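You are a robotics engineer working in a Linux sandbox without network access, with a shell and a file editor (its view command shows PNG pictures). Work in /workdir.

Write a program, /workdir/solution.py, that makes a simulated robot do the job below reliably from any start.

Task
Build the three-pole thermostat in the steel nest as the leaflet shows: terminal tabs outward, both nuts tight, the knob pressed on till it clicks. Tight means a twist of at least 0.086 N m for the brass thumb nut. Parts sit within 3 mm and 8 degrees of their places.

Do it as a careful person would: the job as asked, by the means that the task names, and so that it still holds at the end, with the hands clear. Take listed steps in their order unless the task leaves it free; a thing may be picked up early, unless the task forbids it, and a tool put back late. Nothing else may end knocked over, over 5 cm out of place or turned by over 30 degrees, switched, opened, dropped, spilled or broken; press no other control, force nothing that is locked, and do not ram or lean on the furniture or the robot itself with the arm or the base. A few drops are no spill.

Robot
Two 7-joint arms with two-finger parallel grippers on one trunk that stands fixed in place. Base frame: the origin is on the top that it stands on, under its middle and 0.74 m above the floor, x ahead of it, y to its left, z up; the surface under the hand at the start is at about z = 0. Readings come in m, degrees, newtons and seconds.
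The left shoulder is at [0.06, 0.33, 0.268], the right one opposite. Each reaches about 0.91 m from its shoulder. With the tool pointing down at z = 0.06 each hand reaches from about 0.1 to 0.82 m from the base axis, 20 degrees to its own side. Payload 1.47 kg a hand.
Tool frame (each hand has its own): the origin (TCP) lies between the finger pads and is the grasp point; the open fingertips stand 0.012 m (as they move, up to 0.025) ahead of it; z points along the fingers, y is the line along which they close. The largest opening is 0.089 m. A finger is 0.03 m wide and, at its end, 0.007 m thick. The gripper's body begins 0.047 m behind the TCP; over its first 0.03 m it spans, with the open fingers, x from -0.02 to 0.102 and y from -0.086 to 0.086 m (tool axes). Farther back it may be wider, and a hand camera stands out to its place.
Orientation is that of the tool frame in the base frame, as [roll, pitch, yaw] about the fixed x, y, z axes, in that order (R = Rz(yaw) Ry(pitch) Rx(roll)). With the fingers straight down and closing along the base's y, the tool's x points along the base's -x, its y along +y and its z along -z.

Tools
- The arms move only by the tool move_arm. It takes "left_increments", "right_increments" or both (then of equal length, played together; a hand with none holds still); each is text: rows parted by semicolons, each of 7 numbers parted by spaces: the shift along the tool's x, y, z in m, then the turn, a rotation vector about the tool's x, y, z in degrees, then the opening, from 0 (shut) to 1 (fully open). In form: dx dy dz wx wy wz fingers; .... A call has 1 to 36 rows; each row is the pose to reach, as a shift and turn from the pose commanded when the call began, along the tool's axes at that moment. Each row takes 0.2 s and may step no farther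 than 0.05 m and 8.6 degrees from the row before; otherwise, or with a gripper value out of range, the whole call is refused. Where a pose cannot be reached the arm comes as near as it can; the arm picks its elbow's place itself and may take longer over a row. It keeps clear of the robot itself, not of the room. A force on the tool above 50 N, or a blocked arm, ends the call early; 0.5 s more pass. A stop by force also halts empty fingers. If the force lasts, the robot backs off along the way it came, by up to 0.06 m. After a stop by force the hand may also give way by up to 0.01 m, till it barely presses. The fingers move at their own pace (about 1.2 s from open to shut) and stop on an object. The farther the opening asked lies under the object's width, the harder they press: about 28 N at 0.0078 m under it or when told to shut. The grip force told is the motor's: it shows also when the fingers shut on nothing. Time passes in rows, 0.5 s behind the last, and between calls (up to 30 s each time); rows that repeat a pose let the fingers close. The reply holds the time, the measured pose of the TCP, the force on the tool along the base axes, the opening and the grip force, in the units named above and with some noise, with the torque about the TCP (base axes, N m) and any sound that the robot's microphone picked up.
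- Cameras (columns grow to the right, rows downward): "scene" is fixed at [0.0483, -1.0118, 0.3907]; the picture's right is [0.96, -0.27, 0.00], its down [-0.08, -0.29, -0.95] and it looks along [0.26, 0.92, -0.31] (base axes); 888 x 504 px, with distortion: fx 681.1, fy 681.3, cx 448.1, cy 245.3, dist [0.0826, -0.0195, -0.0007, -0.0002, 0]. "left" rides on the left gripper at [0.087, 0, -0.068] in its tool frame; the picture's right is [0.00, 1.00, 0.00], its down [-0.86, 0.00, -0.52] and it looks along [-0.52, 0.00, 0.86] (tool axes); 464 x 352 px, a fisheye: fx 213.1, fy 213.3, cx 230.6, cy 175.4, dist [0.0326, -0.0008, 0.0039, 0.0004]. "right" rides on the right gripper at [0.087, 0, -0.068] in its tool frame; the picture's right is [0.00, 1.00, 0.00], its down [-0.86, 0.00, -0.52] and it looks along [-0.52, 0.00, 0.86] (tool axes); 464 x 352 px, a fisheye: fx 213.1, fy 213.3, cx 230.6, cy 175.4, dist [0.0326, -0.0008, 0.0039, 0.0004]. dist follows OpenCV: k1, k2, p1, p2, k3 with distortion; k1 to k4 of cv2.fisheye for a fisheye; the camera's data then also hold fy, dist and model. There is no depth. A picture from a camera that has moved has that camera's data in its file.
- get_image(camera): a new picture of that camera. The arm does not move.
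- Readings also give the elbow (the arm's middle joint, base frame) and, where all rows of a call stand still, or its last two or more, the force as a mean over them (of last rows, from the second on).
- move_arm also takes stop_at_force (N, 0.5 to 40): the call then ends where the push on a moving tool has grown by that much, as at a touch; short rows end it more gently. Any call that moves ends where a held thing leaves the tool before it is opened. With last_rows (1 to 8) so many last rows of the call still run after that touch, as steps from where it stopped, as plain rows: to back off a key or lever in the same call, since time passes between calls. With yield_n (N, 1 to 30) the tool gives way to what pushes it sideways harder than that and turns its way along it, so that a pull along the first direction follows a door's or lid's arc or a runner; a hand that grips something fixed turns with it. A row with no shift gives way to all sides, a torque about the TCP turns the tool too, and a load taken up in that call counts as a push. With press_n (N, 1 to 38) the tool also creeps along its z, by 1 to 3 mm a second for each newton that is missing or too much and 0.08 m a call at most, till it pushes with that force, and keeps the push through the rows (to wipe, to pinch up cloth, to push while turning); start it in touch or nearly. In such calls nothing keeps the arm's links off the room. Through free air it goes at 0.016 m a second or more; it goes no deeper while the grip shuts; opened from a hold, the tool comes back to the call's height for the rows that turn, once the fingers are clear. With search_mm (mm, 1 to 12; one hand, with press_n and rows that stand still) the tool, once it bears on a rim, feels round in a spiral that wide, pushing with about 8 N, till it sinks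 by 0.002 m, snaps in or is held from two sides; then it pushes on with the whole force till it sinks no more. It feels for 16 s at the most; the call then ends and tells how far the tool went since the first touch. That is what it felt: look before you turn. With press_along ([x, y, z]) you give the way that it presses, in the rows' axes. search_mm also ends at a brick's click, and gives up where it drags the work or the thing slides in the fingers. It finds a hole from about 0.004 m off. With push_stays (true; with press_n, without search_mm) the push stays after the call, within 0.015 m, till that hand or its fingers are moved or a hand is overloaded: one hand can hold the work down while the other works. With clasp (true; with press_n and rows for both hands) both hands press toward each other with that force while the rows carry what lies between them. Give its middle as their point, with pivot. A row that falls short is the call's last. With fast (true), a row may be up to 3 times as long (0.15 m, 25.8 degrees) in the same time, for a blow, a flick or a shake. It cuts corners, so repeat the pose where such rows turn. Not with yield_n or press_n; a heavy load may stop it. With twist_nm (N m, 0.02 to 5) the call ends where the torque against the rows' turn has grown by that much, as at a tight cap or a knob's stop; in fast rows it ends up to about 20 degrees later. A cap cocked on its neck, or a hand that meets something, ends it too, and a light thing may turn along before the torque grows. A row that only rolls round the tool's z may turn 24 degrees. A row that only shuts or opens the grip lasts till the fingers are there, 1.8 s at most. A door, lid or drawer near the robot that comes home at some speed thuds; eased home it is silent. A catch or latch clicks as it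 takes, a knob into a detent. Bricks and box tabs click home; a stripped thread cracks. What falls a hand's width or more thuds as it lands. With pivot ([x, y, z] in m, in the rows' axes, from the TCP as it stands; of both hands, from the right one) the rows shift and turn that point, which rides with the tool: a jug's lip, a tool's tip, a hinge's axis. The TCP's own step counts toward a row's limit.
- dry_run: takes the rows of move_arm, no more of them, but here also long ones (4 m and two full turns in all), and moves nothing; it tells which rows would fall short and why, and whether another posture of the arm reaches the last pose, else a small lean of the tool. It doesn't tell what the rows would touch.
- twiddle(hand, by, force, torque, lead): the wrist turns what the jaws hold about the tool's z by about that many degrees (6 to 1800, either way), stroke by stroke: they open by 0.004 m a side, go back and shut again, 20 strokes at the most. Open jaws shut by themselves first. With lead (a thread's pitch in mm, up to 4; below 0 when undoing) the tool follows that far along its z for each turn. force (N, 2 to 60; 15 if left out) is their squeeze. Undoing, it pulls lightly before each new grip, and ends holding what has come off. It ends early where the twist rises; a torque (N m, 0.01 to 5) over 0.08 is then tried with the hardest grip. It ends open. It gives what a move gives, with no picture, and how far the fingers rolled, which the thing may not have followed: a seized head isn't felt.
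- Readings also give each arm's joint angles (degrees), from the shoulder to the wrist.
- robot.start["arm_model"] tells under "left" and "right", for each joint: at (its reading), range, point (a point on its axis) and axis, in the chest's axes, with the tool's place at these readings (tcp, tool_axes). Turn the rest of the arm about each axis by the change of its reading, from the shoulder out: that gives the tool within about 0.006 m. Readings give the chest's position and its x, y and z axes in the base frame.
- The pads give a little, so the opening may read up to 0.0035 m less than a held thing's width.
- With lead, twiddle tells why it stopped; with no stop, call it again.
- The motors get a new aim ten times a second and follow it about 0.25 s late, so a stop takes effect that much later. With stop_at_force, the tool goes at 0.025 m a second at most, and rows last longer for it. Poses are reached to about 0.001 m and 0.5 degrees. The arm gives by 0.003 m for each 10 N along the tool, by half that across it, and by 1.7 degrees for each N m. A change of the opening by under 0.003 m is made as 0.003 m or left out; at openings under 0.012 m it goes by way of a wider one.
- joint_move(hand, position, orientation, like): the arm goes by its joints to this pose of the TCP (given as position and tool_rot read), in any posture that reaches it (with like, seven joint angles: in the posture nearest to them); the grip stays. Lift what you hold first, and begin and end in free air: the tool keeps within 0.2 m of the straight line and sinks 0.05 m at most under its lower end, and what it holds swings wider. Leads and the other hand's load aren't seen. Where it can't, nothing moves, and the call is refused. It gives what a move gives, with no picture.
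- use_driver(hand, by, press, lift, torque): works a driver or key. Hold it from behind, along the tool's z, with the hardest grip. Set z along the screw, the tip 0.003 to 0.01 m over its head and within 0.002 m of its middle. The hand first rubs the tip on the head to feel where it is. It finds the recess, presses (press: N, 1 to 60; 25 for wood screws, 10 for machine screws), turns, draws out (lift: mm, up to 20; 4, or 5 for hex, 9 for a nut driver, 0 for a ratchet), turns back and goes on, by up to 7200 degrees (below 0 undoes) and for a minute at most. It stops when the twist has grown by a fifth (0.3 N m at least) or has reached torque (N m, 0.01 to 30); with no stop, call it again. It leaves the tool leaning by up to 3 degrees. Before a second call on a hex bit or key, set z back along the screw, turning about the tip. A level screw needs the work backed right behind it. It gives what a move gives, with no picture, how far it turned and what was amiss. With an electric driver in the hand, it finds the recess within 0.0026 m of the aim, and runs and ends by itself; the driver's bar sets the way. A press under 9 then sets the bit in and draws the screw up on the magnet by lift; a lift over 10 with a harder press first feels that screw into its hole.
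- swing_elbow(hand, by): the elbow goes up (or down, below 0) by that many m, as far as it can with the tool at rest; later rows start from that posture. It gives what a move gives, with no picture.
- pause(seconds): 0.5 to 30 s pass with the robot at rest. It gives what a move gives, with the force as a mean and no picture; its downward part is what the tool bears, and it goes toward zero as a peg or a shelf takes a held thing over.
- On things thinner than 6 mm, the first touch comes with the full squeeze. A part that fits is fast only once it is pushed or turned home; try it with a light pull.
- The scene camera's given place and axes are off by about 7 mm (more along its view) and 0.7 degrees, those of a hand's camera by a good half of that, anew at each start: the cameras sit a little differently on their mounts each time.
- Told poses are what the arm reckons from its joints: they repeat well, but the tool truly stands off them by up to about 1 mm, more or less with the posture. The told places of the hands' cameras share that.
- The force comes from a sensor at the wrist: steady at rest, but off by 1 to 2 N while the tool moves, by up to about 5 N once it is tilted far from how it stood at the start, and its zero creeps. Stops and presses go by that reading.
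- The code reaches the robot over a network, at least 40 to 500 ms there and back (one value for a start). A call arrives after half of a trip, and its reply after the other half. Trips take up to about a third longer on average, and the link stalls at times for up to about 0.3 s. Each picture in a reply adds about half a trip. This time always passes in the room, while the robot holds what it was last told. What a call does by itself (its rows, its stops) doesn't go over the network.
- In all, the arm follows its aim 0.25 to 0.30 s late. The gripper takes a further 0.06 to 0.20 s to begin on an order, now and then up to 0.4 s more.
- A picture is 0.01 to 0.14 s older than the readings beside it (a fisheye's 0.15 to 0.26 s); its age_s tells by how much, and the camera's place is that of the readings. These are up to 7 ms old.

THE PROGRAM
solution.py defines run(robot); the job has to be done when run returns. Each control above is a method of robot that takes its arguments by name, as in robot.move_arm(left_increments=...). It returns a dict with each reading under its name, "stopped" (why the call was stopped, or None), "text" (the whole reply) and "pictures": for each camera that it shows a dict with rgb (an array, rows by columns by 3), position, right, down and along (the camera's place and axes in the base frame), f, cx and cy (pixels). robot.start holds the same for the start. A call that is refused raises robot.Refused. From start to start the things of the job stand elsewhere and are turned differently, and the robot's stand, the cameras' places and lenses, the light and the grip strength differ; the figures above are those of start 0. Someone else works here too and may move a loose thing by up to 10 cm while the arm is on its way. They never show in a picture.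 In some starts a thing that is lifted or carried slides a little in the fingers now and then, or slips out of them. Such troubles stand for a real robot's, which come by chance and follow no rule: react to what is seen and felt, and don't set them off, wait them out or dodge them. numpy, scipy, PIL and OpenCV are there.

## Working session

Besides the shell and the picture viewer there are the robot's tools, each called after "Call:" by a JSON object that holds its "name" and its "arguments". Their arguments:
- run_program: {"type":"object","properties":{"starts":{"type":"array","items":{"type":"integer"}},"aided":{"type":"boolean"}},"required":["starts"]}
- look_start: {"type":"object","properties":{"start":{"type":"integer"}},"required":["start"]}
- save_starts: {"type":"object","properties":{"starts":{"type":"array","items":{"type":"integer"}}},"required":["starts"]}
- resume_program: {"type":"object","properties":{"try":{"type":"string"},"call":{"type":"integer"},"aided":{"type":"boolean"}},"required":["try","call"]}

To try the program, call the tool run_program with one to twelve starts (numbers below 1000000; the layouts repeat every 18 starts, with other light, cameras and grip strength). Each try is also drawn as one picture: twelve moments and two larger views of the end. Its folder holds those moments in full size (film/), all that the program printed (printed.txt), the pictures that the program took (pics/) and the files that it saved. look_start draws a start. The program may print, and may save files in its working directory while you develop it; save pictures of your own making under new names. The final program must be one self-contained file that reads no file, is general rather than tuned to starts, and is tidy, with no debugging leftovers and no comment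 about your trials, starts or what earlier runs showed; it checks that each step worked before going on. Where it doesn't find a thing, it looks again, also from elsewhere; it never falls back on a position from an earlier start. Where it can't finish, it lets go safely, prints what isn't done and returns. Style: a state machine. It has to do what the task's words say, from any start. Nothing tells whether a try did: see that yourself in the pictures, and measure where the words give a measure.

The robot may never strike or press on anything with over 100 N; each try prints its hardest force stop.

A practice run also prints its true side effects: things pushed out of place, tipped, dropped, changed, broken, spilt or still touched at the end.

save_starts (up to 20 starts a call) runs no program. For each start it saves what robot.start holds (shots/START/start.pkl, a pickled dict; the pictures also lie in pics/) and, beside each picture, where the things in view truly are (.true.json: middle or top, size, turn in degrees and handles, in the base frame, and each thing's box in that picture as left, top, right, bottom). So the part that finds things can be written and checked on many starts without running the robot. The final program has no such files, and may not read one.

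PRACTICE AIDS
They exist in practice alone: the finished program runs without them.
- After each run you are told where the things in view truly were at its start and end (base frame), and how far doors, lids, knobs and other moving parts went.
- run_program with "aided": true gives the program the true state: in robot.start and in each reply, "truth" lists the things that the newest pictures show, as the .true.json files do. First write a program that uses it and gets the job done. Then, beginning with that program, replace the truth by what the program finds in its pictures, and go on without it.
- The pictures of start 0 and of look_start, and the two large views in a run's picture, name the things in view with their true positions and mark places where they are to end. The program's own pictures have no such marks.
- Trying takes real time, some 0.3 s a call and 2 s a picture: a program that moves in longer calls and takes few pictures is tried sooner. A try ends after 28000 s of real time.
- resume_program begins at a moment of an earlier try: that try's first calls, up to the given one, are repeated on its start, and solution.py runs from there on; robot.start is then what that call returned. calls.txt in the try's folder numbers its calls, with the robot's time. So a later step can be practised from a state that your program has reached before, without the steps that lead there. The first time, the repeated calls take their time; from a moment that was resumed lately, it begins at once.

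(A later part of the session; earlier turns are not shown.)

View /tmp/leaf.png

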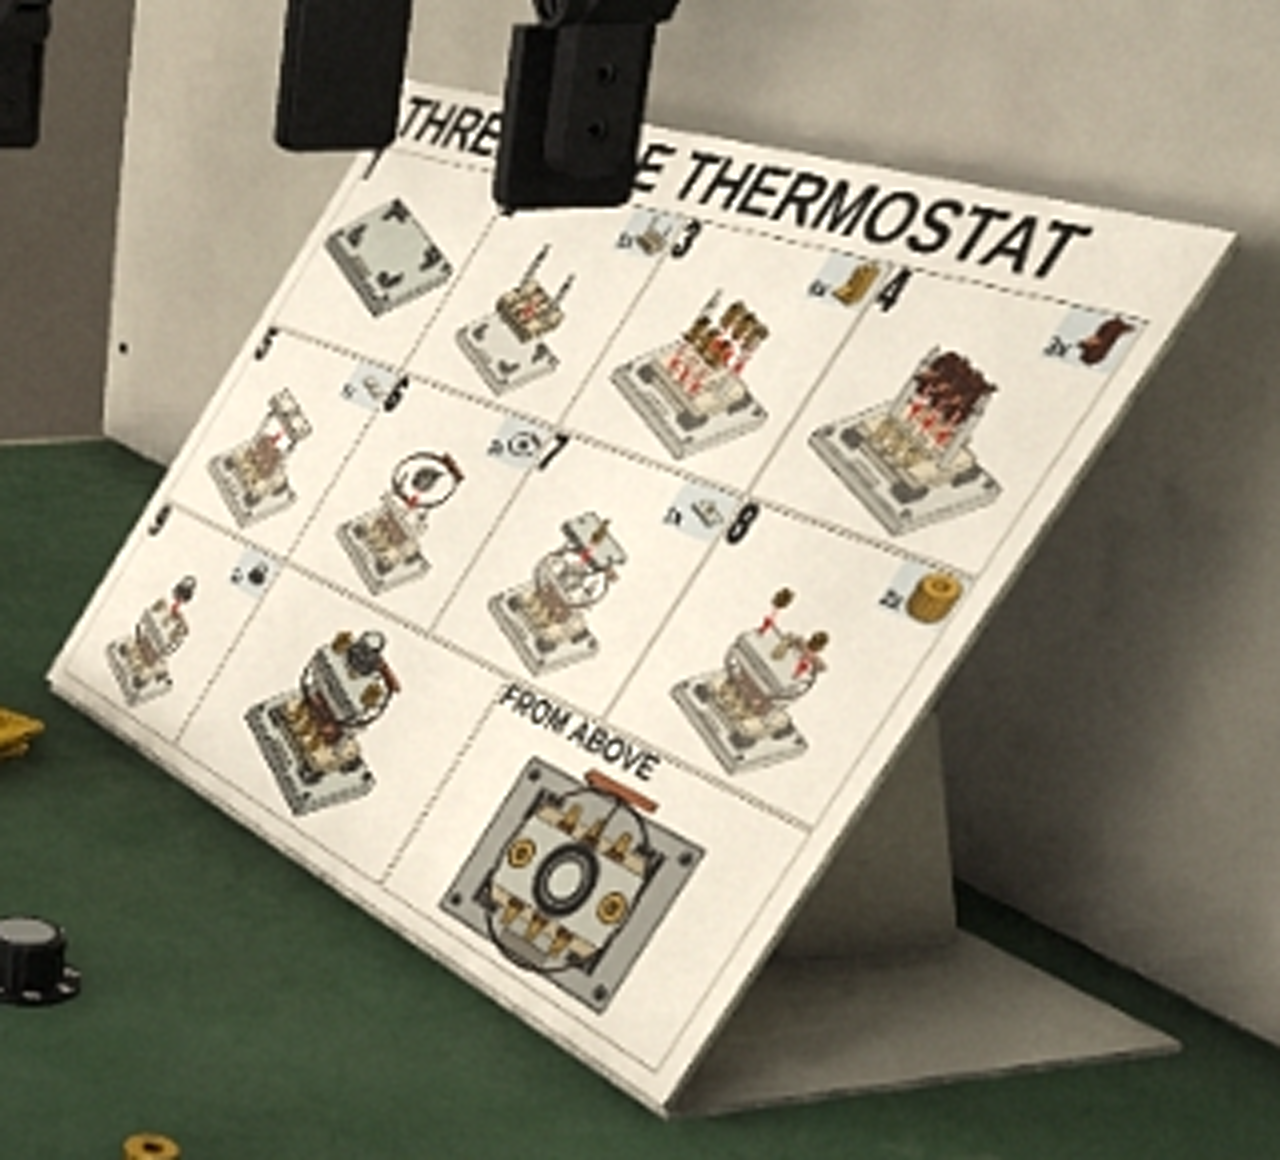

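View /tmp/sc0.png

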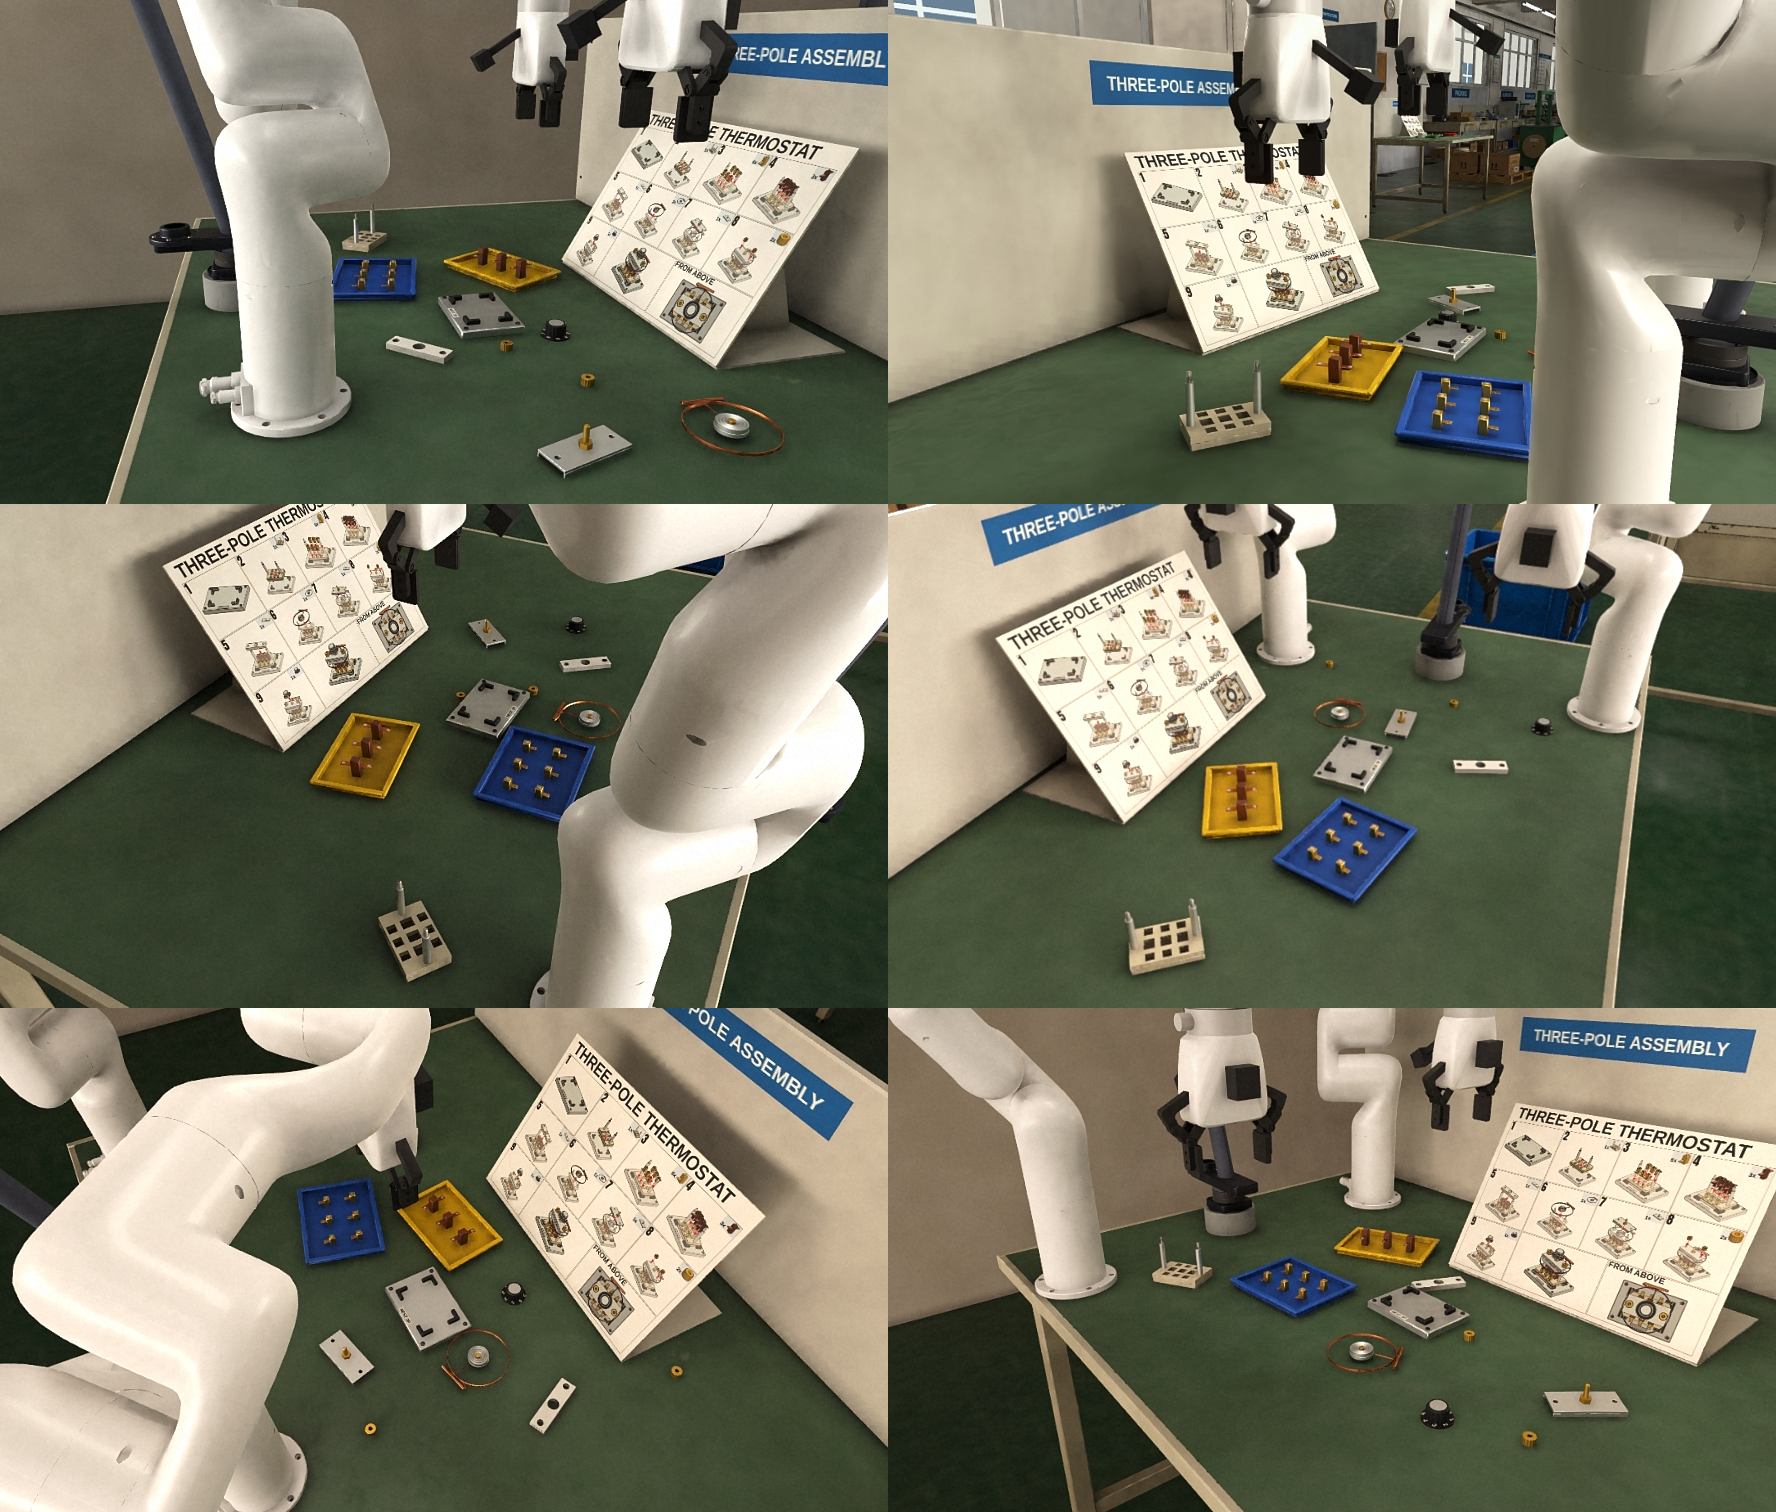

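View /tmp/sc1.png

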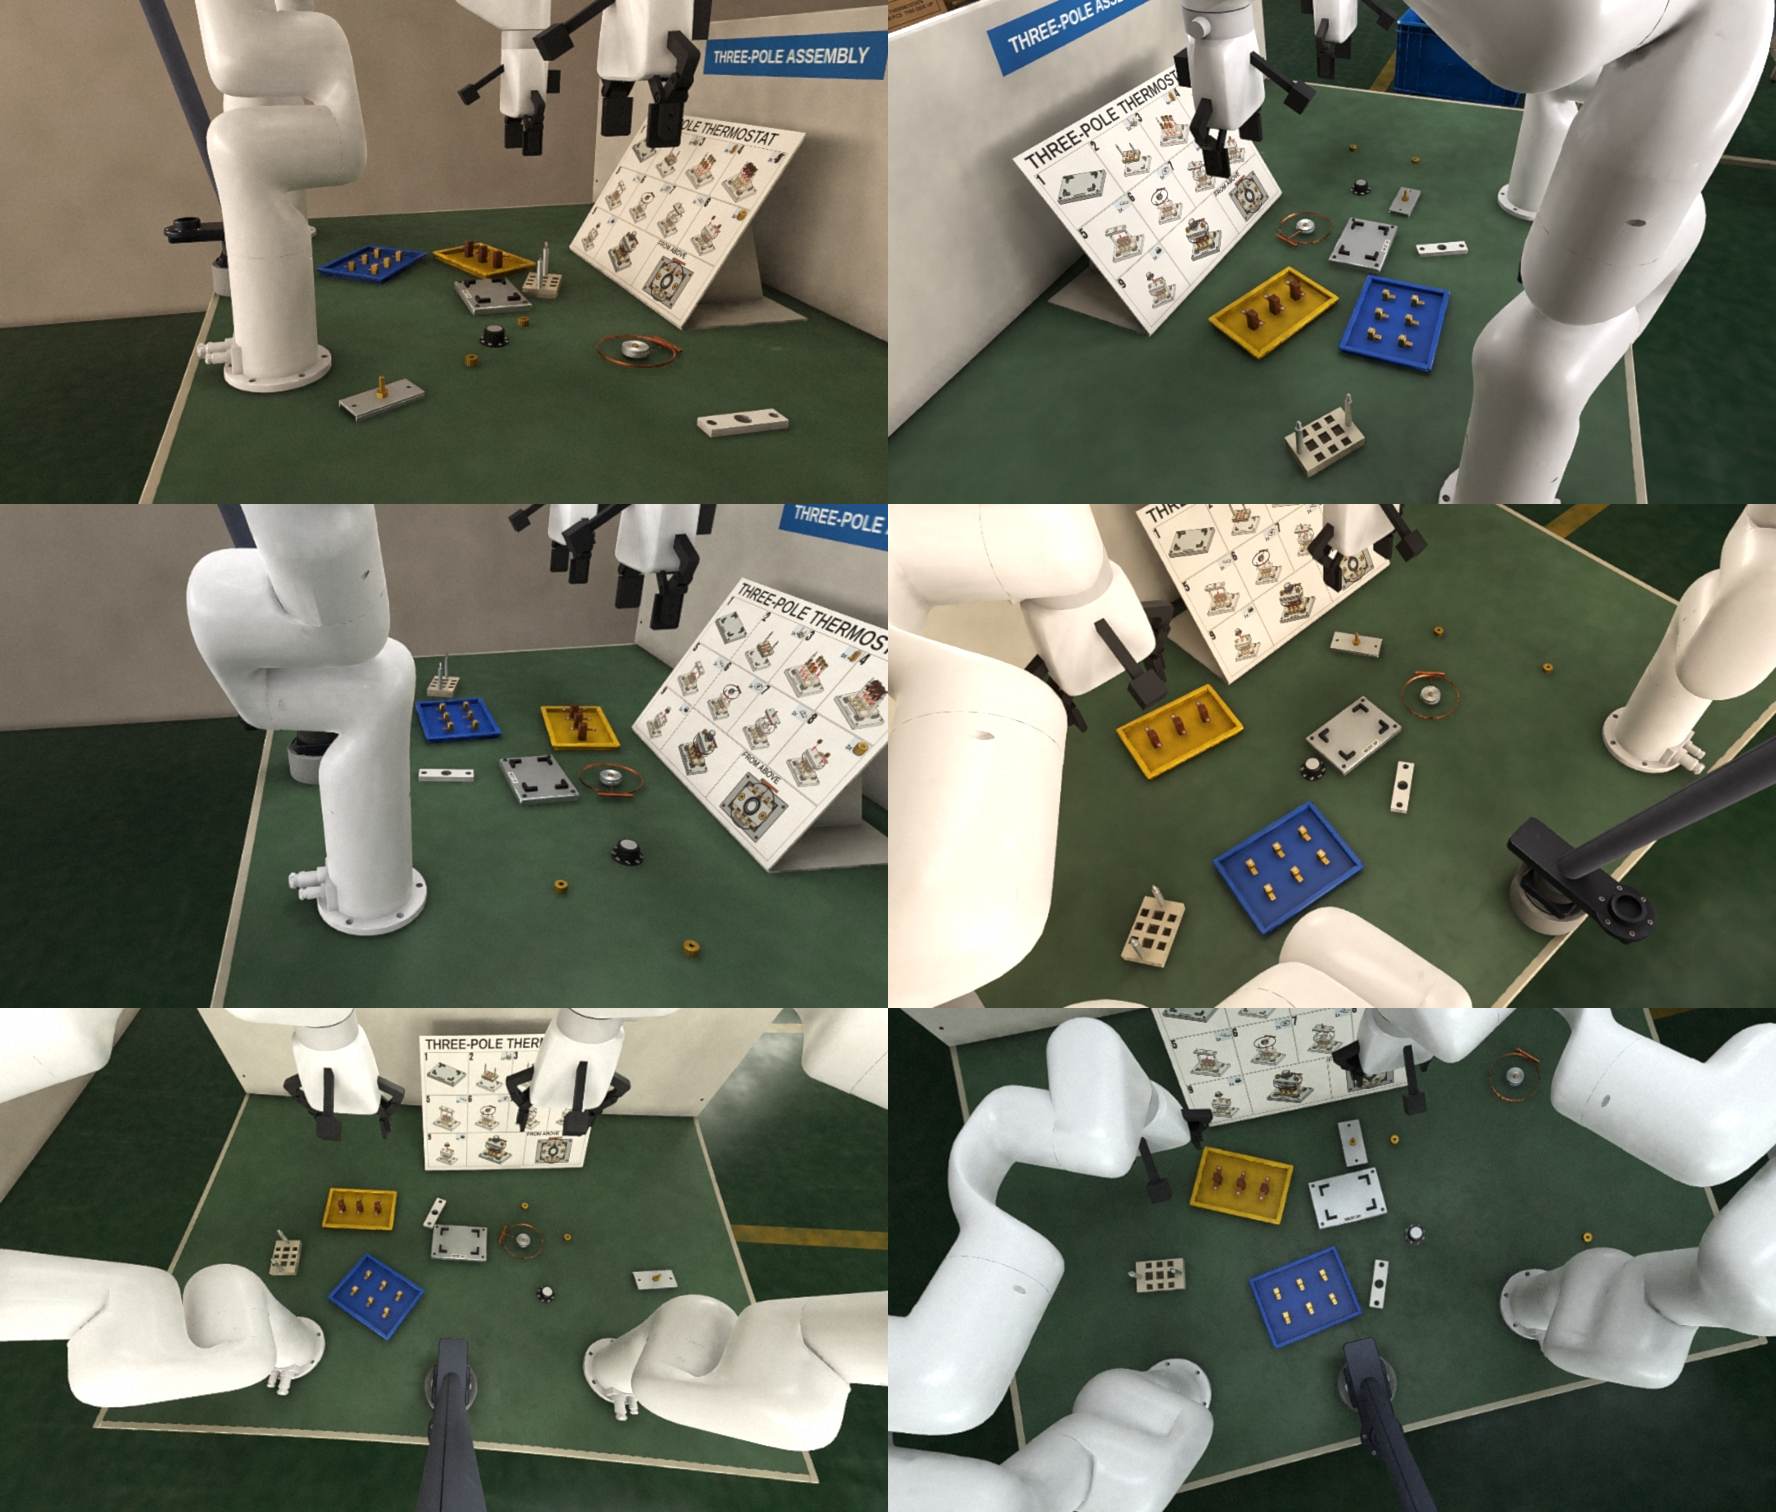

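```bash
cd /workdir; python3 -c "
import json,pickle,numpy as np
for i in range(18):
    s=pickle.load(open(f'shots/{i}/start.pkl','rb'))
    T={}
    for c in ['scene','right','left']:
        d=json.load(open(f'shots/{i}/pics/000_{c}.true.json'))
        for t in d['things']: T[(t['name'],tuple(t['centre']))]=t
    print(i,'L',s['left_position'],s['left_tool_rot'],'R',s['right_position'],s['right_tool_rot'],s['arm_model']['left']['point'][0],s['arm_model']['right']['point'][0],s['chest position'], s['pictures']['left']['rgb'].shape,s['pictures']['left']['f'])
    seen=set()
    o=''
    for (n,c),t in T.items():
        if n in seen and 'nut' not in n: continue
        seen.add(n); o+=' %s(%.2f,%.2f,%d)'%(n.split()[-1],c[0],c[1],t['yaw'])
    print('   ',len(T),o)
"
```

```text
0 L [0.4629, -0.0026, 0.2687] [180.0, 0.0, -180.0] R [0.4141, -0.4261, 0.3122] [179.9, -0.1, 180.0] [0.06, 0.33, 0.0] [0.06, -0.33, 0.0] [-0.0, 0.0, 0.2682] (352, 464, 3) 213.1
    16  body(0.22,0.23,-124) terminal(0.20,0.08,-107) bridge(0.40,0.06,-59) yoke(0.22,-0.24,136) capsule(0.49,-0.49,-2) bracket(0.33,-0.49,-163) nut(0.33,-0.25,84) nut(0.40,-0.36,162) knob(0.41,-0.23,33)
1 L [0.4005, 0.2325, 0.2678] [-180.0, 0.1, -179.9] R [0.3822, -0.0843, 0.3318] [-180.0, 0.1, -179.9] [0.06, 0.33, 0.0] [0.06, -0.33, 0.0] [-0.0002, 0.0001, 0.268] (352, 464, 3) 213.1
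    16  body(0.42,0.32,54) terminal(0.18,0.19,-78) bridge(0.38,0.16,-75) yoke(0.39,-0.34,-133) capsule(0.16,-0.08,-39) bracket(0.38,-0.23,155) nut(0.26,-0.12,66) nut(0.18,-0.26,15) knob(0.35,-0.14,-6)
2 L [0.3831, 0.0815, 0.318] [180.0, 0.0, -180.0] R [0.3841, -0.2588, 0.3415] [-180.0, 0.0, -180.0] [0.06, 0.33, 0.0] [0.06, -0.33, 0.0] [-0.0001, 0.0, 0.268] (352, 464, 3) 213.1
    16  body(0.27,0.34,144) terminal(0.23,0.05,-89) bridge(0.48,0.13,-74) yoke(0.29,-0.30,-143) capsule(0.23,-0.14,-88) bracket(0.49,-0.32,-40) nut(0.44,-0.11,42) nut(0.34,-0.18,-59) knob(0.35,-0.41,-52)
3 L [0.413, 0.2089, 0.3086] [180.0, 0.0, 180.0] R [0.4125, -0.2097, 0.3204] [180.0, 0.0, 180.0] [0.06, 0.33, 0.0] [0.06, -0.33, 0.0] [-0.0, 0.0001, 0.2679] (352, 464, 3) 213.1
    16  body(0.84,-0.09,129) terminal(0.64,0.05,166) bridge(0.60,-0.13,-147) yoke(0.32,0.16,-68) capsule(0.26,-0.11,92) bracket(0.24,0.00,6) nut(0.14,0.07,117) nut(0.08,-0.22,-53) knob(0.16,0.24,-149)
4 L [0.3863, 0.0629, 0.2926] [180.0, 0.0, -180.0] R [0.3308, -0.2096, 0.358] [-180.0, 0.0, 180.0] [0.06, 0.33, 0.0] [0.06, -0.33, 0.0] [-0.0, 0.0003, 0.2679] (352, 464, 3) 213.1
    16  body(0.50,0.17,-30) terminal(0.32,0.08,-110) bridge(0.48,-0.02,-80) yoke(0.47,-0.43,-156) capsule(0.41,-0.32,103) bracket(0.23,-0.22,103) nut(0.66,-0.47,172) nut(0.22,-0.34,-149) knob(0.52,-0.24,-172)
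5 L [0.4217, 0.1906, 0.2658] [180.0, 0.0, 180.0] R [0.4055, -0.2225, 0.2689] [180.0, 0.0, -179.9] [0.06, 0.33, 0.0] [0.06, -0.33, 0.0] [0.0002, 0.0001, 0.268] (352, 464, 3) 213.1
    16  body(0.16,-0.19,30) terminal(0.27,-0.09,1) bridge(0.25,0.14,30) yoke(0.46,0.12,65) capsule(0.54,-0.11,-56) bracket(0.79,0.02,52) nut(0.79,-0.09,-128) nut(0.60,0.03,-89) knob(0.70,-0.14,-13)
6 L [0.4606, -0.0453, 0.2281] [180.0, 0.0, -180.0] R [0.4282, -0.5001, 0.2985] [-180.0, 0.0, -180.0] [0.06, 0.33, 0.0] [0.06, -0.33, 0.0] [0.0001, -0.0002, 0.2679] (352, 464, 3) 213.1
    16  body(0.47,-0.12,63) terminal(0.23,0.11,-131) bridge(0.40,0.07,-65) yoke(0.53,-0.57,1) capsule(0.50,-0.39,-79) bracket(0.17,-0.44,24) nut(0.40,-0.26,-45) nut(0.29,-0.37,-34) knob(0.34,-0.31,10)
7 L [0.4503, 0.1079, 0.2845] [180.0, 0.0, -179.9] R [0.4457, -0.2955, 0.2502] [180.0, 0.0, 180.0] [0.06, 0.33, 0.0] [0.06, -0.33, 0.0] [-0.0001, 0.0001, 0.2679] (352, 464, 3) 213.1
    16  body(0.27,0.30,-129) terminal(0.21,0.11,-94) bridge(0.43,0.14,-112) yoke(0.20,-0.13,25) capsule(0.45,-0.11,-22) bracket(0.29,-0.26,87) nut(0.30,-0.42,156) nut(0.45,-0.43,-69) knob(0.39,-0.28,-109)
8 L [0.4407, 0.1405, 0.2726] [180.0, 0.0, 180.0] R [0.4074, -0.2197, 0.2987] [-180.0, 0.0, 179.9] [0.06, 0.33, 0.0] [0.06, -0.33, 0.0] [0.0, -0.0001, 0.2682] (352, 464, 3) 213.1
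    16  body(0.25,0.31,69) terminal(0.22,0.19,-94) bridge(0.47,0.11,-97) yoke(0.19,-0.06,-11) capsule(0.44,-0.12,165) bracket(0.08,-0.13,-127) nut(0.38,-0.47,-69) nut(0.28,-0.35,-170) knob(0.39,-0.30,-157)
9 L [0.4217, 0.3177, 0.3339] [179.9, 0.0, 179.9] R [0.4565, -0.0752, 0.2603] [-180.0, 0.0, 180.0] [0.06, 0.33, 0.0] [0.06, -0.33, 0.0] [0.0001, 0.0, 0.268] (352, 464, 3) 213.1
    16  body(0.33,0.42,-55) terminal(0.26,0.27,-101) bridge(0.58,0.24,-95) yoke(0.26,0.01,126) capsule(0.35,-0.15,-137) bracket(0.52,-0.14,34) nut(0.25,-0.34,-17) nut(0.44,-0.27,130) knob(0.38,0.09,179)
10 L [0.3473, 0.181, 0.3436] [180.0, 0.0, 180.0] R [0.3676, -0.1353, 0.3556] [180.0, 0.0, 180.0] [0.06, 0.33, 0.0] [0.06, -0.33, 0.0] [0.0, -0.0002, 0.2678] (352, 464, 3) 213.1
    16  body(0.26,0.40,5) terminal(0.19,0.23,-124) bridge(0.41,0.29,-86) yoke(0.41,0.07,161) capsule(0.35,-0.15,-18) bracket(0.27,-0.44,98) nut(0.36,-0.26,-142) nut(0.45,-0.16,-44) knob(0.21,-0.20,20)
11 L [0.4116, 0.2118, 0.2525] [-179.9, 0.0, -180.0] R [0.4426, -0.1345, 0.267] [-180.0, 0.0, 180.0] [0.06, 0.33, 0.0] [0.06, -0.33, 0.0] [-0.0001, -0.0, 0.2679] (352, 464, 3) 213.1
    16  body(0.27,0.31,81) terminal(0.14,0.11,-86) bridge(0.42,0.17,-113) yoke(0.16,-0.07,-22) capsule(0.48,-0.41,-137) bracket(0.43,-0.09,-3) nut(0.42,-0.16,-73) nut(0.15,-0.46,43) knob(0.23,-0.15,51)
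12 L [0.3802, 0.0936, 0.3155] [180.0, 0.0, -180.0] R [0.3491, -0.1774, 0.3346] [180.0, 0.0, -180.0] [0.06, 0.33, 0.0] [0.06, -0.33, 0.0] [0.0001, -0.0, 0.268] (352, 464, 3) 213.1
    16  body(0.47,0.01,59) terminal(0.14,0.13,-93) bridge(0.31,0.26,-67) yoke(0.42,-0.24,-173) capsule(0.45,-0.13,-87) bracket(0.25,-0.30,156) nut(0.30,-0.13,139) nut(0.06,-0.15,-123) knob(0.23,-0.22,-100)
13 L [0.4683, 0.2961, 0.2758] [-180.0, 0.0, 179.5] R [0.4407, -0.1408, 0.2867] [180.0, 0.0, 180.0] [0.06, 0.33, 0.0] [0.06, -0.33, 0.0] [0.0001, -0.0, 0.2679] (352, 464, 3) 213.1
    16  body(0.63,0.37,1) terminal(0.28,0.25,-130) bridge(0.48,0.28,-101) yoke(0.47,-0.22,-137) capsule(0.22,-0.19,-57) bracket(0.58,-0.28,-48) nut(0.54,-0.06,145) nut(0.50,-0.12,-151) knob(0.41,-0.36,176)
14 L [0.4416, 0.1386, 0.2549] [180.0, 0.0, -180.0] R [0.4373, -0.1515, 0.2506] [-179.9, 0.0, -179.9] [0.06, 0.33, 0.0] [0.06, -0.33, 0.0] [-0.0001, 0.0001, 0.268] (352, 464, 3) 213.1
    16  body(0.09,0.18,-30) terminal(0.22,0.18,-94) bridge(0.40,0.22,-86) yoke(0.25,-0.48,-19) capsule(0.17,-0.19,50) bracket(0.39,-0.05,-18) nut(0.34,-0.22,100) nut(0.36,-0.29,46) knob(0.46,-0.46,-122)
15 L [0.3846, 0.0728, 0.2901] [180.0, 0.0, 180.0] R [0.3739, -0.2723, 0.2998] [-180.0, 0.1, -180.0] [0.06, 0.33, 0.0] [0.06, -0.33, 0.0] [0.0001, -0.0001, 0.2679] (352, 464, 3) 213.1
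    16  body(0.32,0.29,26) terminal(0.27,0.15,-112) bridge(0.47,0.04,-99) yoke(0.36,-0.39,-10) capsule(0.34,-0.28,-85) bracket(0.48,-0.29,-131) nut(0.51,-0.58,-120) nut(0.59,-0.39,-170) knob(0.29,-0.47,30)
16 L [0.4275, 0.1767, 0.2732] [-180.0, 0.0, 180.0] R [0.3607, -0.1523, 0.343] [180.0, 0.0, -179.9] [0.06, 0.33, 0.0] [0.06, -0.33, 0.0] [-0.0, 0.0001, 0.2679] (352, 464, 3) 213.1
    16  body(0.39,0.35,74) terminal(0.30,0.18,-92) bridge(0.49,0.13,-81) yoke(0.19,-0.03,-1) capsule(0.63,-0.37,48) bracket(0.25,-0.32,118) nut(0.48,-0.21,-40) nut(0.40,-0.44,-168) knob(0.51,-0.27,-89)
17 L [0.3492, 0.1774, 0.3566] [-180.0, 0.0, -180.0] R [0.4204, -0.1936, 0.2845] [-180.0, 0.0, 180.0] [0.06, 0.33, 0.0] [0.06, -0.33, 0.0] [0.0001, 0.0001, 0.2678] (352, 464, 3) 213.1
    16  body(0.39,0.38,136) terminal(0.20,0.10,-108) bridge(0.41,0.19,-62) yoke(0.45,-0.45,131) capsule(0.39,-0.29,-91) bracket(0.27,-0.29,26) nut(0.27,-0.19,-109) nut(0.37,-0.16,69) knob(0.54,-0.07,7)
```

View /tmp/sc2.png

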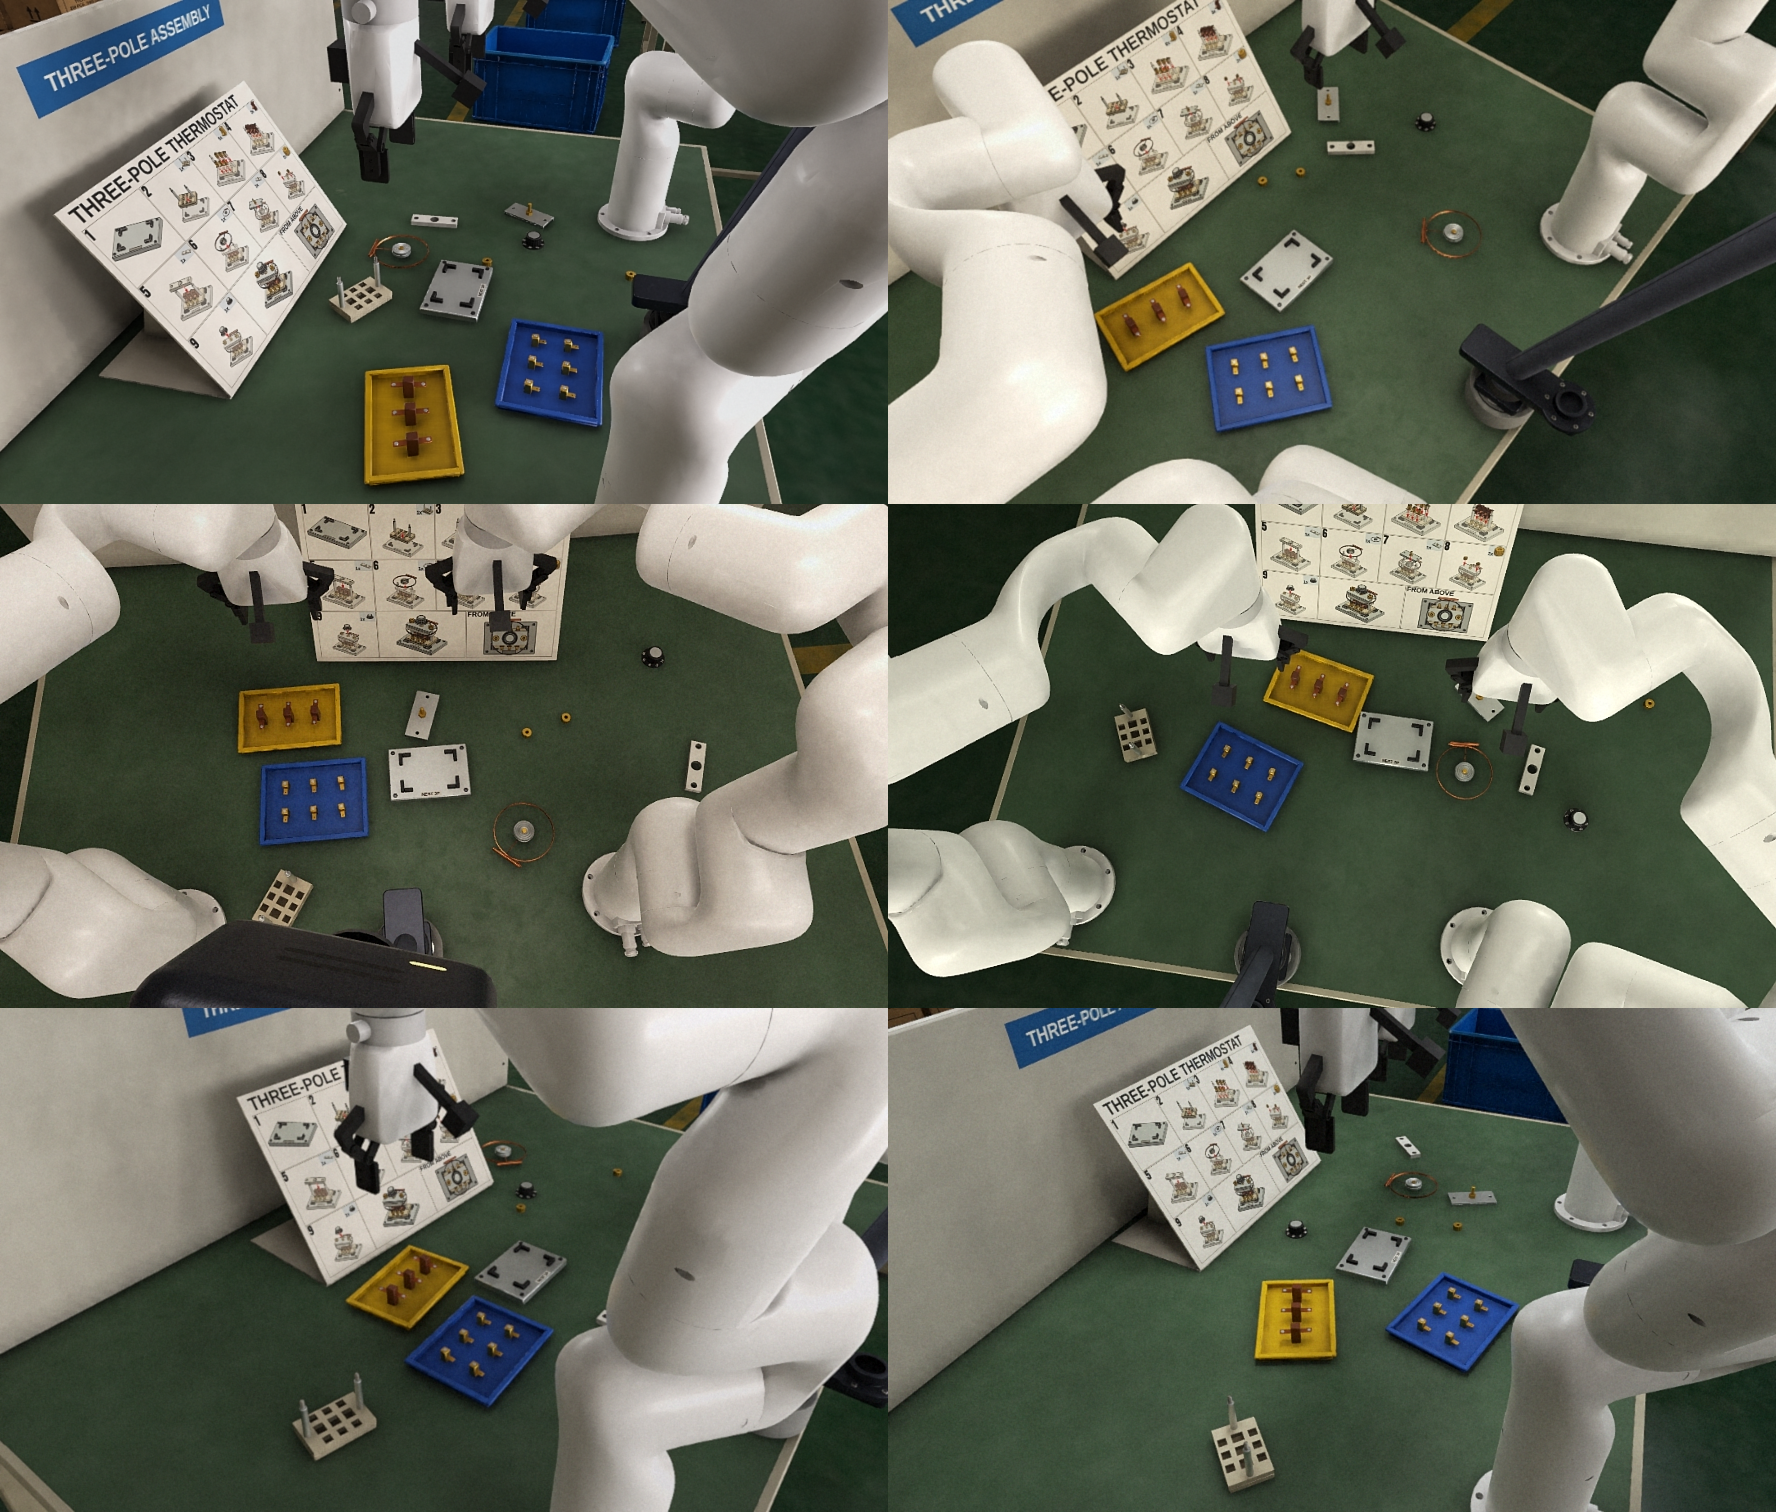

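Call:
{"name": "look_start", "arguments": {"start": 3}}

```text
time: 0.0
left_position: [0.413, 0.2089, 0.3086]
left_tool_rot: [180.0, 0.0, 180.0]
left_wrist_force: [0.0, 0.0, 0.0]
left_wrist_torque: [0.0, 0.0, 0.0]
left_gripper_width: 0.0888
left_finger_force: 0.1
left_joint angles: [37.9, -21.6, -15.8, 124.2, -5.9, 76.7, -155.6]
left_elbow: [0.021, 0.379, 0.5589]
right_position: [0.4125, -0.2097, 0.3204]
right_tool_rot: [180.0, 0.0, 180.0]
right_wrist_force: [0.0, 0.0, 0.0]
right_wrist_torque: [0.0, 0.0, 0.0]
right_gripper_width: 0.0888
right_finger_force: 0.1
right_joint angles: [62.6, -26.4, -35.0, 121.9, -15.0, 80.5, -146.9]
right_elbow: [0.044, -0.425, 0.5499]
chest position: [-0.0, 0.0001, 0.2679]
chest axes: [[1.0, -0.0002, 0.0], [0.0002, 1.0, 0.0], [0.0, 0.0, 1.0]]
pictures: runs/002_start3/pics/000_scene.png, runs/002_start3/pics/000_right.png, runs/002_start3/pics/000_left.png
```

```bash
cd /workdir; python3 -c "
import cv2,numpy as np
rows=[]
for i in (3,5):
    rows.append(np.hstack([cv2.imread(f'shots/{i}/pics/000_{c}.png') for c in ('left','right')]))
cv2.imwrite('/tmp/a.png',cv2.resize(np.vstack(rows),None,fx=1.5,fy=1.5))
"; cat shots/3/pics/000_scene.json shots/5/pics/000_scene.json; echo; for i in 0 1 2 3 4 5; do cat shots/$i/pics/000_left.json; echo; done
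```

```text
{"position": [1.2508, 0.3057, 0.6382], "right": [-0.3839, 0.9234, 0.0], "down": [0.5044, 0.2098, -0.8376], "along": [-0.7734, -0.3216, -0.5463], "f": 671.5, "cx": 448.1, "cy": 245.3, "fy": 671.7, "dist": [0.0826, -0.0195, -0.0007, -0.0002, 0], "model": "radial", "age_s": 0.046}{"position": [1.1402, -0.6385, 0.4993], "right": [0.6196, 0.7849, 0.0], "down": [0.3084, -0.2435, -0.9196], "along": [-0.7218, 0.5697, -0.3929], "f": 681.1, "cx": 448.1, "cy": 245.3, "fy": 681.3, "dist": [0.0826, -0.0195, -0.0007, -0.0002, 0], "model": "radial", "age_s": 0.03}
{"position": [0.3765, -0.0029, 0.3366], "right": [0.0008, 1.0, -0.0003], "down": [0.8565, -0.0006, 0.5162], "along": [0.5162, -0.0006, -0.8565], "f": 213.1, "cx": 230.6, "cy": 175.4, "fy": 213.3, "dist": [0.0326, -0.0008, 0.0039, 0.0004], "model": "fisheye", "age_s": 0.175}
{"position": [0.3139, 0.2319, 0.3351], "right": [-0.0011, 1.0, 0.0009], "down": [0.8564, 0.0005, 0.5162], "along": [0.5162, 0.0013, -0.8564], "f": 213.1, "cx": 230.6, "cy": 175.4, "fy": 213.3, "dist": [0.0326, -0.0008, 0.0039, 0.0004], "model": "fisheye", "age_s": 0.203}
{"position": [0.296, 0.0811, 0.3859], "right": [0.0, 1.0, 0.0005], "down": [0.8556, -0.0003, 0.5176], "along": [0.5176, 0.0005, -0.8556], "f": 213.1, "cx": 230.6, "cy": 175.4, "fy": 213.3, "dist": [0.0326, -0.0008, 0.0039, 0.0004], "model": "fisheye", "age_s": 0.262}
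{"position": [0.3267, 0.2086, 0.3763], "right": [-0.0001, 1.0, 0.0009], "down": [0.8564, -0.0003, 0.5164], "along": [0.5164, 0.0008, -0.8564], "f": 213.1, "cx": 230.6, "cy": 175.4, "fy": 213.3, "dist": [0.0326, -0.0008, 0.0039, 0.0004], "model": "fisheye", "age_s": 0.197}
{"position": [0.3, 0.0622, 0.3605], "right": [-0.0001, 1.0, 0.0004], "down": [0.8564, -0.0001, 0.5162], "along": [0.5162, 0.0003, -0.8564], "f": 213.1, "cx": 230.6, "cy": 175.4, "fy": 213.3, "dist": [0.0326, -0.0008, 0.0039, 0.0004], "model": "fisheye", "age_s": 0.203}
{"position": [0.3353, 0.1911, 0.3338], "right": [0.0018, 1.0, 0.0018], "down": [0.8558, -0.0024, 0.5173], "along": [0.5173, 0.0006, -0.8558], "f": 213.1, "cx": 230.6, "cy": 175.4, "fy": 213.3, "dist": [0.0326, -0.0008, 0.0039, 0.0004], "model": "fisheye", "age_s": 0.234}
```

View /tmp/a.png

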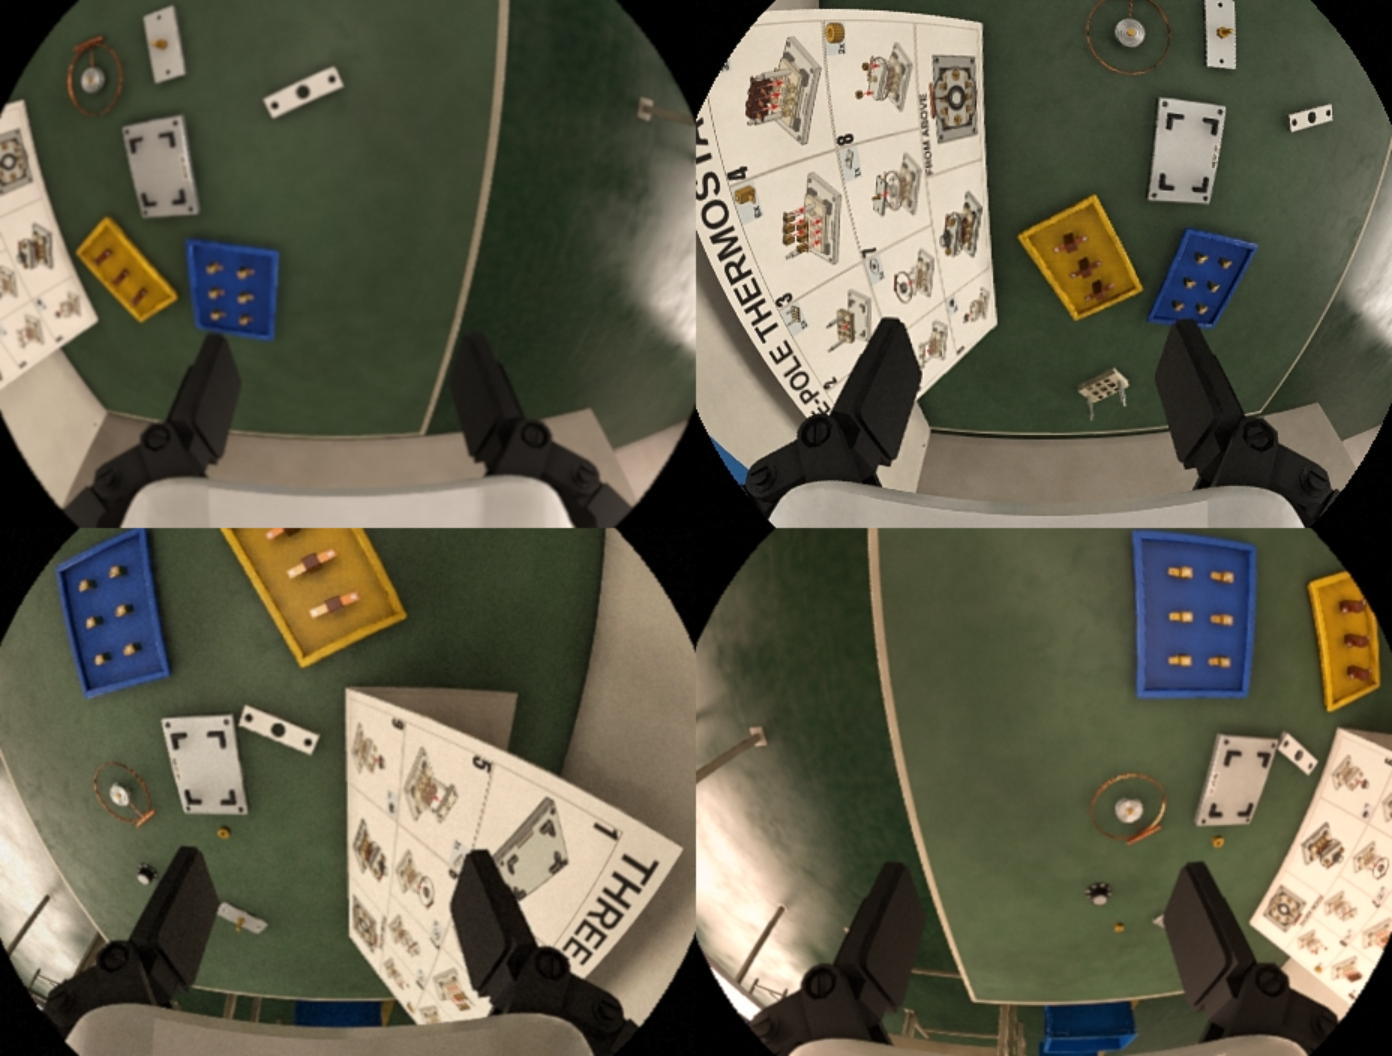

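```bash
mkdir -p /workdir/dev; cd /workdir/dev; cat > geo.py <<'EOF'
import numpy as np, cv2, json, pickle
from scipy.spatial.transform import Rotation as Rot
def load(path):
    p=json.load(open(path[:-4]+'.json')); p={k:(np.array(v) if isinstance(v,list) else v) for k,v in p.items()}
    p['rgb']=cv2.imread(path)[:,:,::-1].copy(); return p
def axes(p):
    M=np.array([p['right'],p['down'],p['along']],float).T
    u,_,vt=np.linalg.svd(M); return u@vt
def project(p,P):
    q=(np.asarray(P,float)-p['position'])@axes(p)
    d=p['dist']
    if p['model']=='fisheye':
        r=np.hypot(q[...,0],q[...,1])+1e-12; th=np.arctan2(r,q[...,2]); t2=th*th
        s=th*(1+t2*(d[0]+t2*(d[1]+t2*(d[2]+t2*d[3]))))/r
        return np.stack([p['f']*s*q[...,0]+p['cx'],p['fy']*s*q[...,1]+p['cy']],-1)
    x=q[...,0]/q[...,2]; y=q[...,1]/q[...,2]; r2=x*x+y*y
    k=1+r2*(d[0]+r2*(d[1]+r2*d[4]))
    return np.stack([p['f']*(x*k+2*d[2]*x*y+d[3]*(r2+2*x*x))+p['cx'],p['fy']*(y*k+d[2]*(r2+2*y*y)+2*d[3]*x*y)+p['cy']],-1)
def rays(p,uv):
    uv=np.asarray(uv,float).reshape(-1,1,2); K=np.array([[p['f'],0,p['cx']],[0,p['fy'],p['cy']],[0,0,1]])
    if p['model']=='fisheye': n=cv2.fisheye.undistortPoints(uv,K,np.array(p['dist'],float))
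    else: n=cv2.undistortPoints(uv,K,np.array(p['dist'],float))
    v=np.c_[n.reshape(-1,2),np.ones(len(n))]@axes(p).T
    return v/np.linalg.norm(v,axis=1)[:,None]
def onplane(p,uv,z=0):
    v=rays(p,uv); return p['position']+v*((z-p['position'][2])/v[:,2])[:,None]
def tri(obs):
    A=np.zeros((3,3));b=np.zeros(3)
    for p,uv in obs:
        v=rays(p,uv)[0]; M=np.eye(3)-np.outer(v,v); A+=M; b+=M@p['position']
    return np.linalg.solve(A,b)
def ortho(p,c,half,z,res,yaw=0):
    n=int(round(2*half/res)); g=(np.arange(n)-(n-1)/2)*res
    X,Y=np.meshgrid(g,-g); a=np.radians(yaw)
    P=np.stack([c[0]+X*np.cos(a)-Y*np.sin(a),c[1]+X*np.sin(a)+Y*np.cos(a),np.full_like(X,z)],-1)
    uv=project(p,P).astype(np.float32)
    return cv2.remap(p['rgb'],uv[...,0],uv[...,1],cv2.INTER_CUBIC)
def save(path,rgb): cv2.imwrite(path,np.ascontiguousarray(rgb[:,:,::-1]))
EOF
python3 -c "
from geo import *
s=load('../shots/0/pics/000_scene.png'); r=load('../shots/0/pics/000_right.png'); l=load('../shots/0/pics/000_left.png')
print(onplane(s,[(563,262),(716,368),(845,351)]))
print(onplane(r,[(260,180)]),onplane(l,[(263,160)]))
print(tri([(s,(859,148)),(r,(268,332))]), tri([(s,(651,111)),(l,(277,342))]))
print(onplane(s,[(437,298),(497,291),(525,327),(462,335)],0.008))
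"
```

```text
[[ 5.43769769e-01  1.29566185e-02  5.55111512e-17]
 [ 5.55035913e-01 -3.87652726e-01  0.00000000e+00]
 [ 7.35606527e-01 -3.88600723e-01  5.55111512e-17]]
[[ 0.566948   -0.36380252  0.        ]] [[0.54739369 0.05460737 0.        ]]
[ 0.73210188 -0.35859808  0.25087935] [0.72093939 0.06627809 0.24652707]
[[ 0.28573116 -0.10639523  0.008     ]
 [ 0.38060068 -0.10393905  0.008     ]
 [ 0.37287245 -0.23653946  0.008     ]
 [ 0.28468239 -0.23767514  0.008     ]]
```

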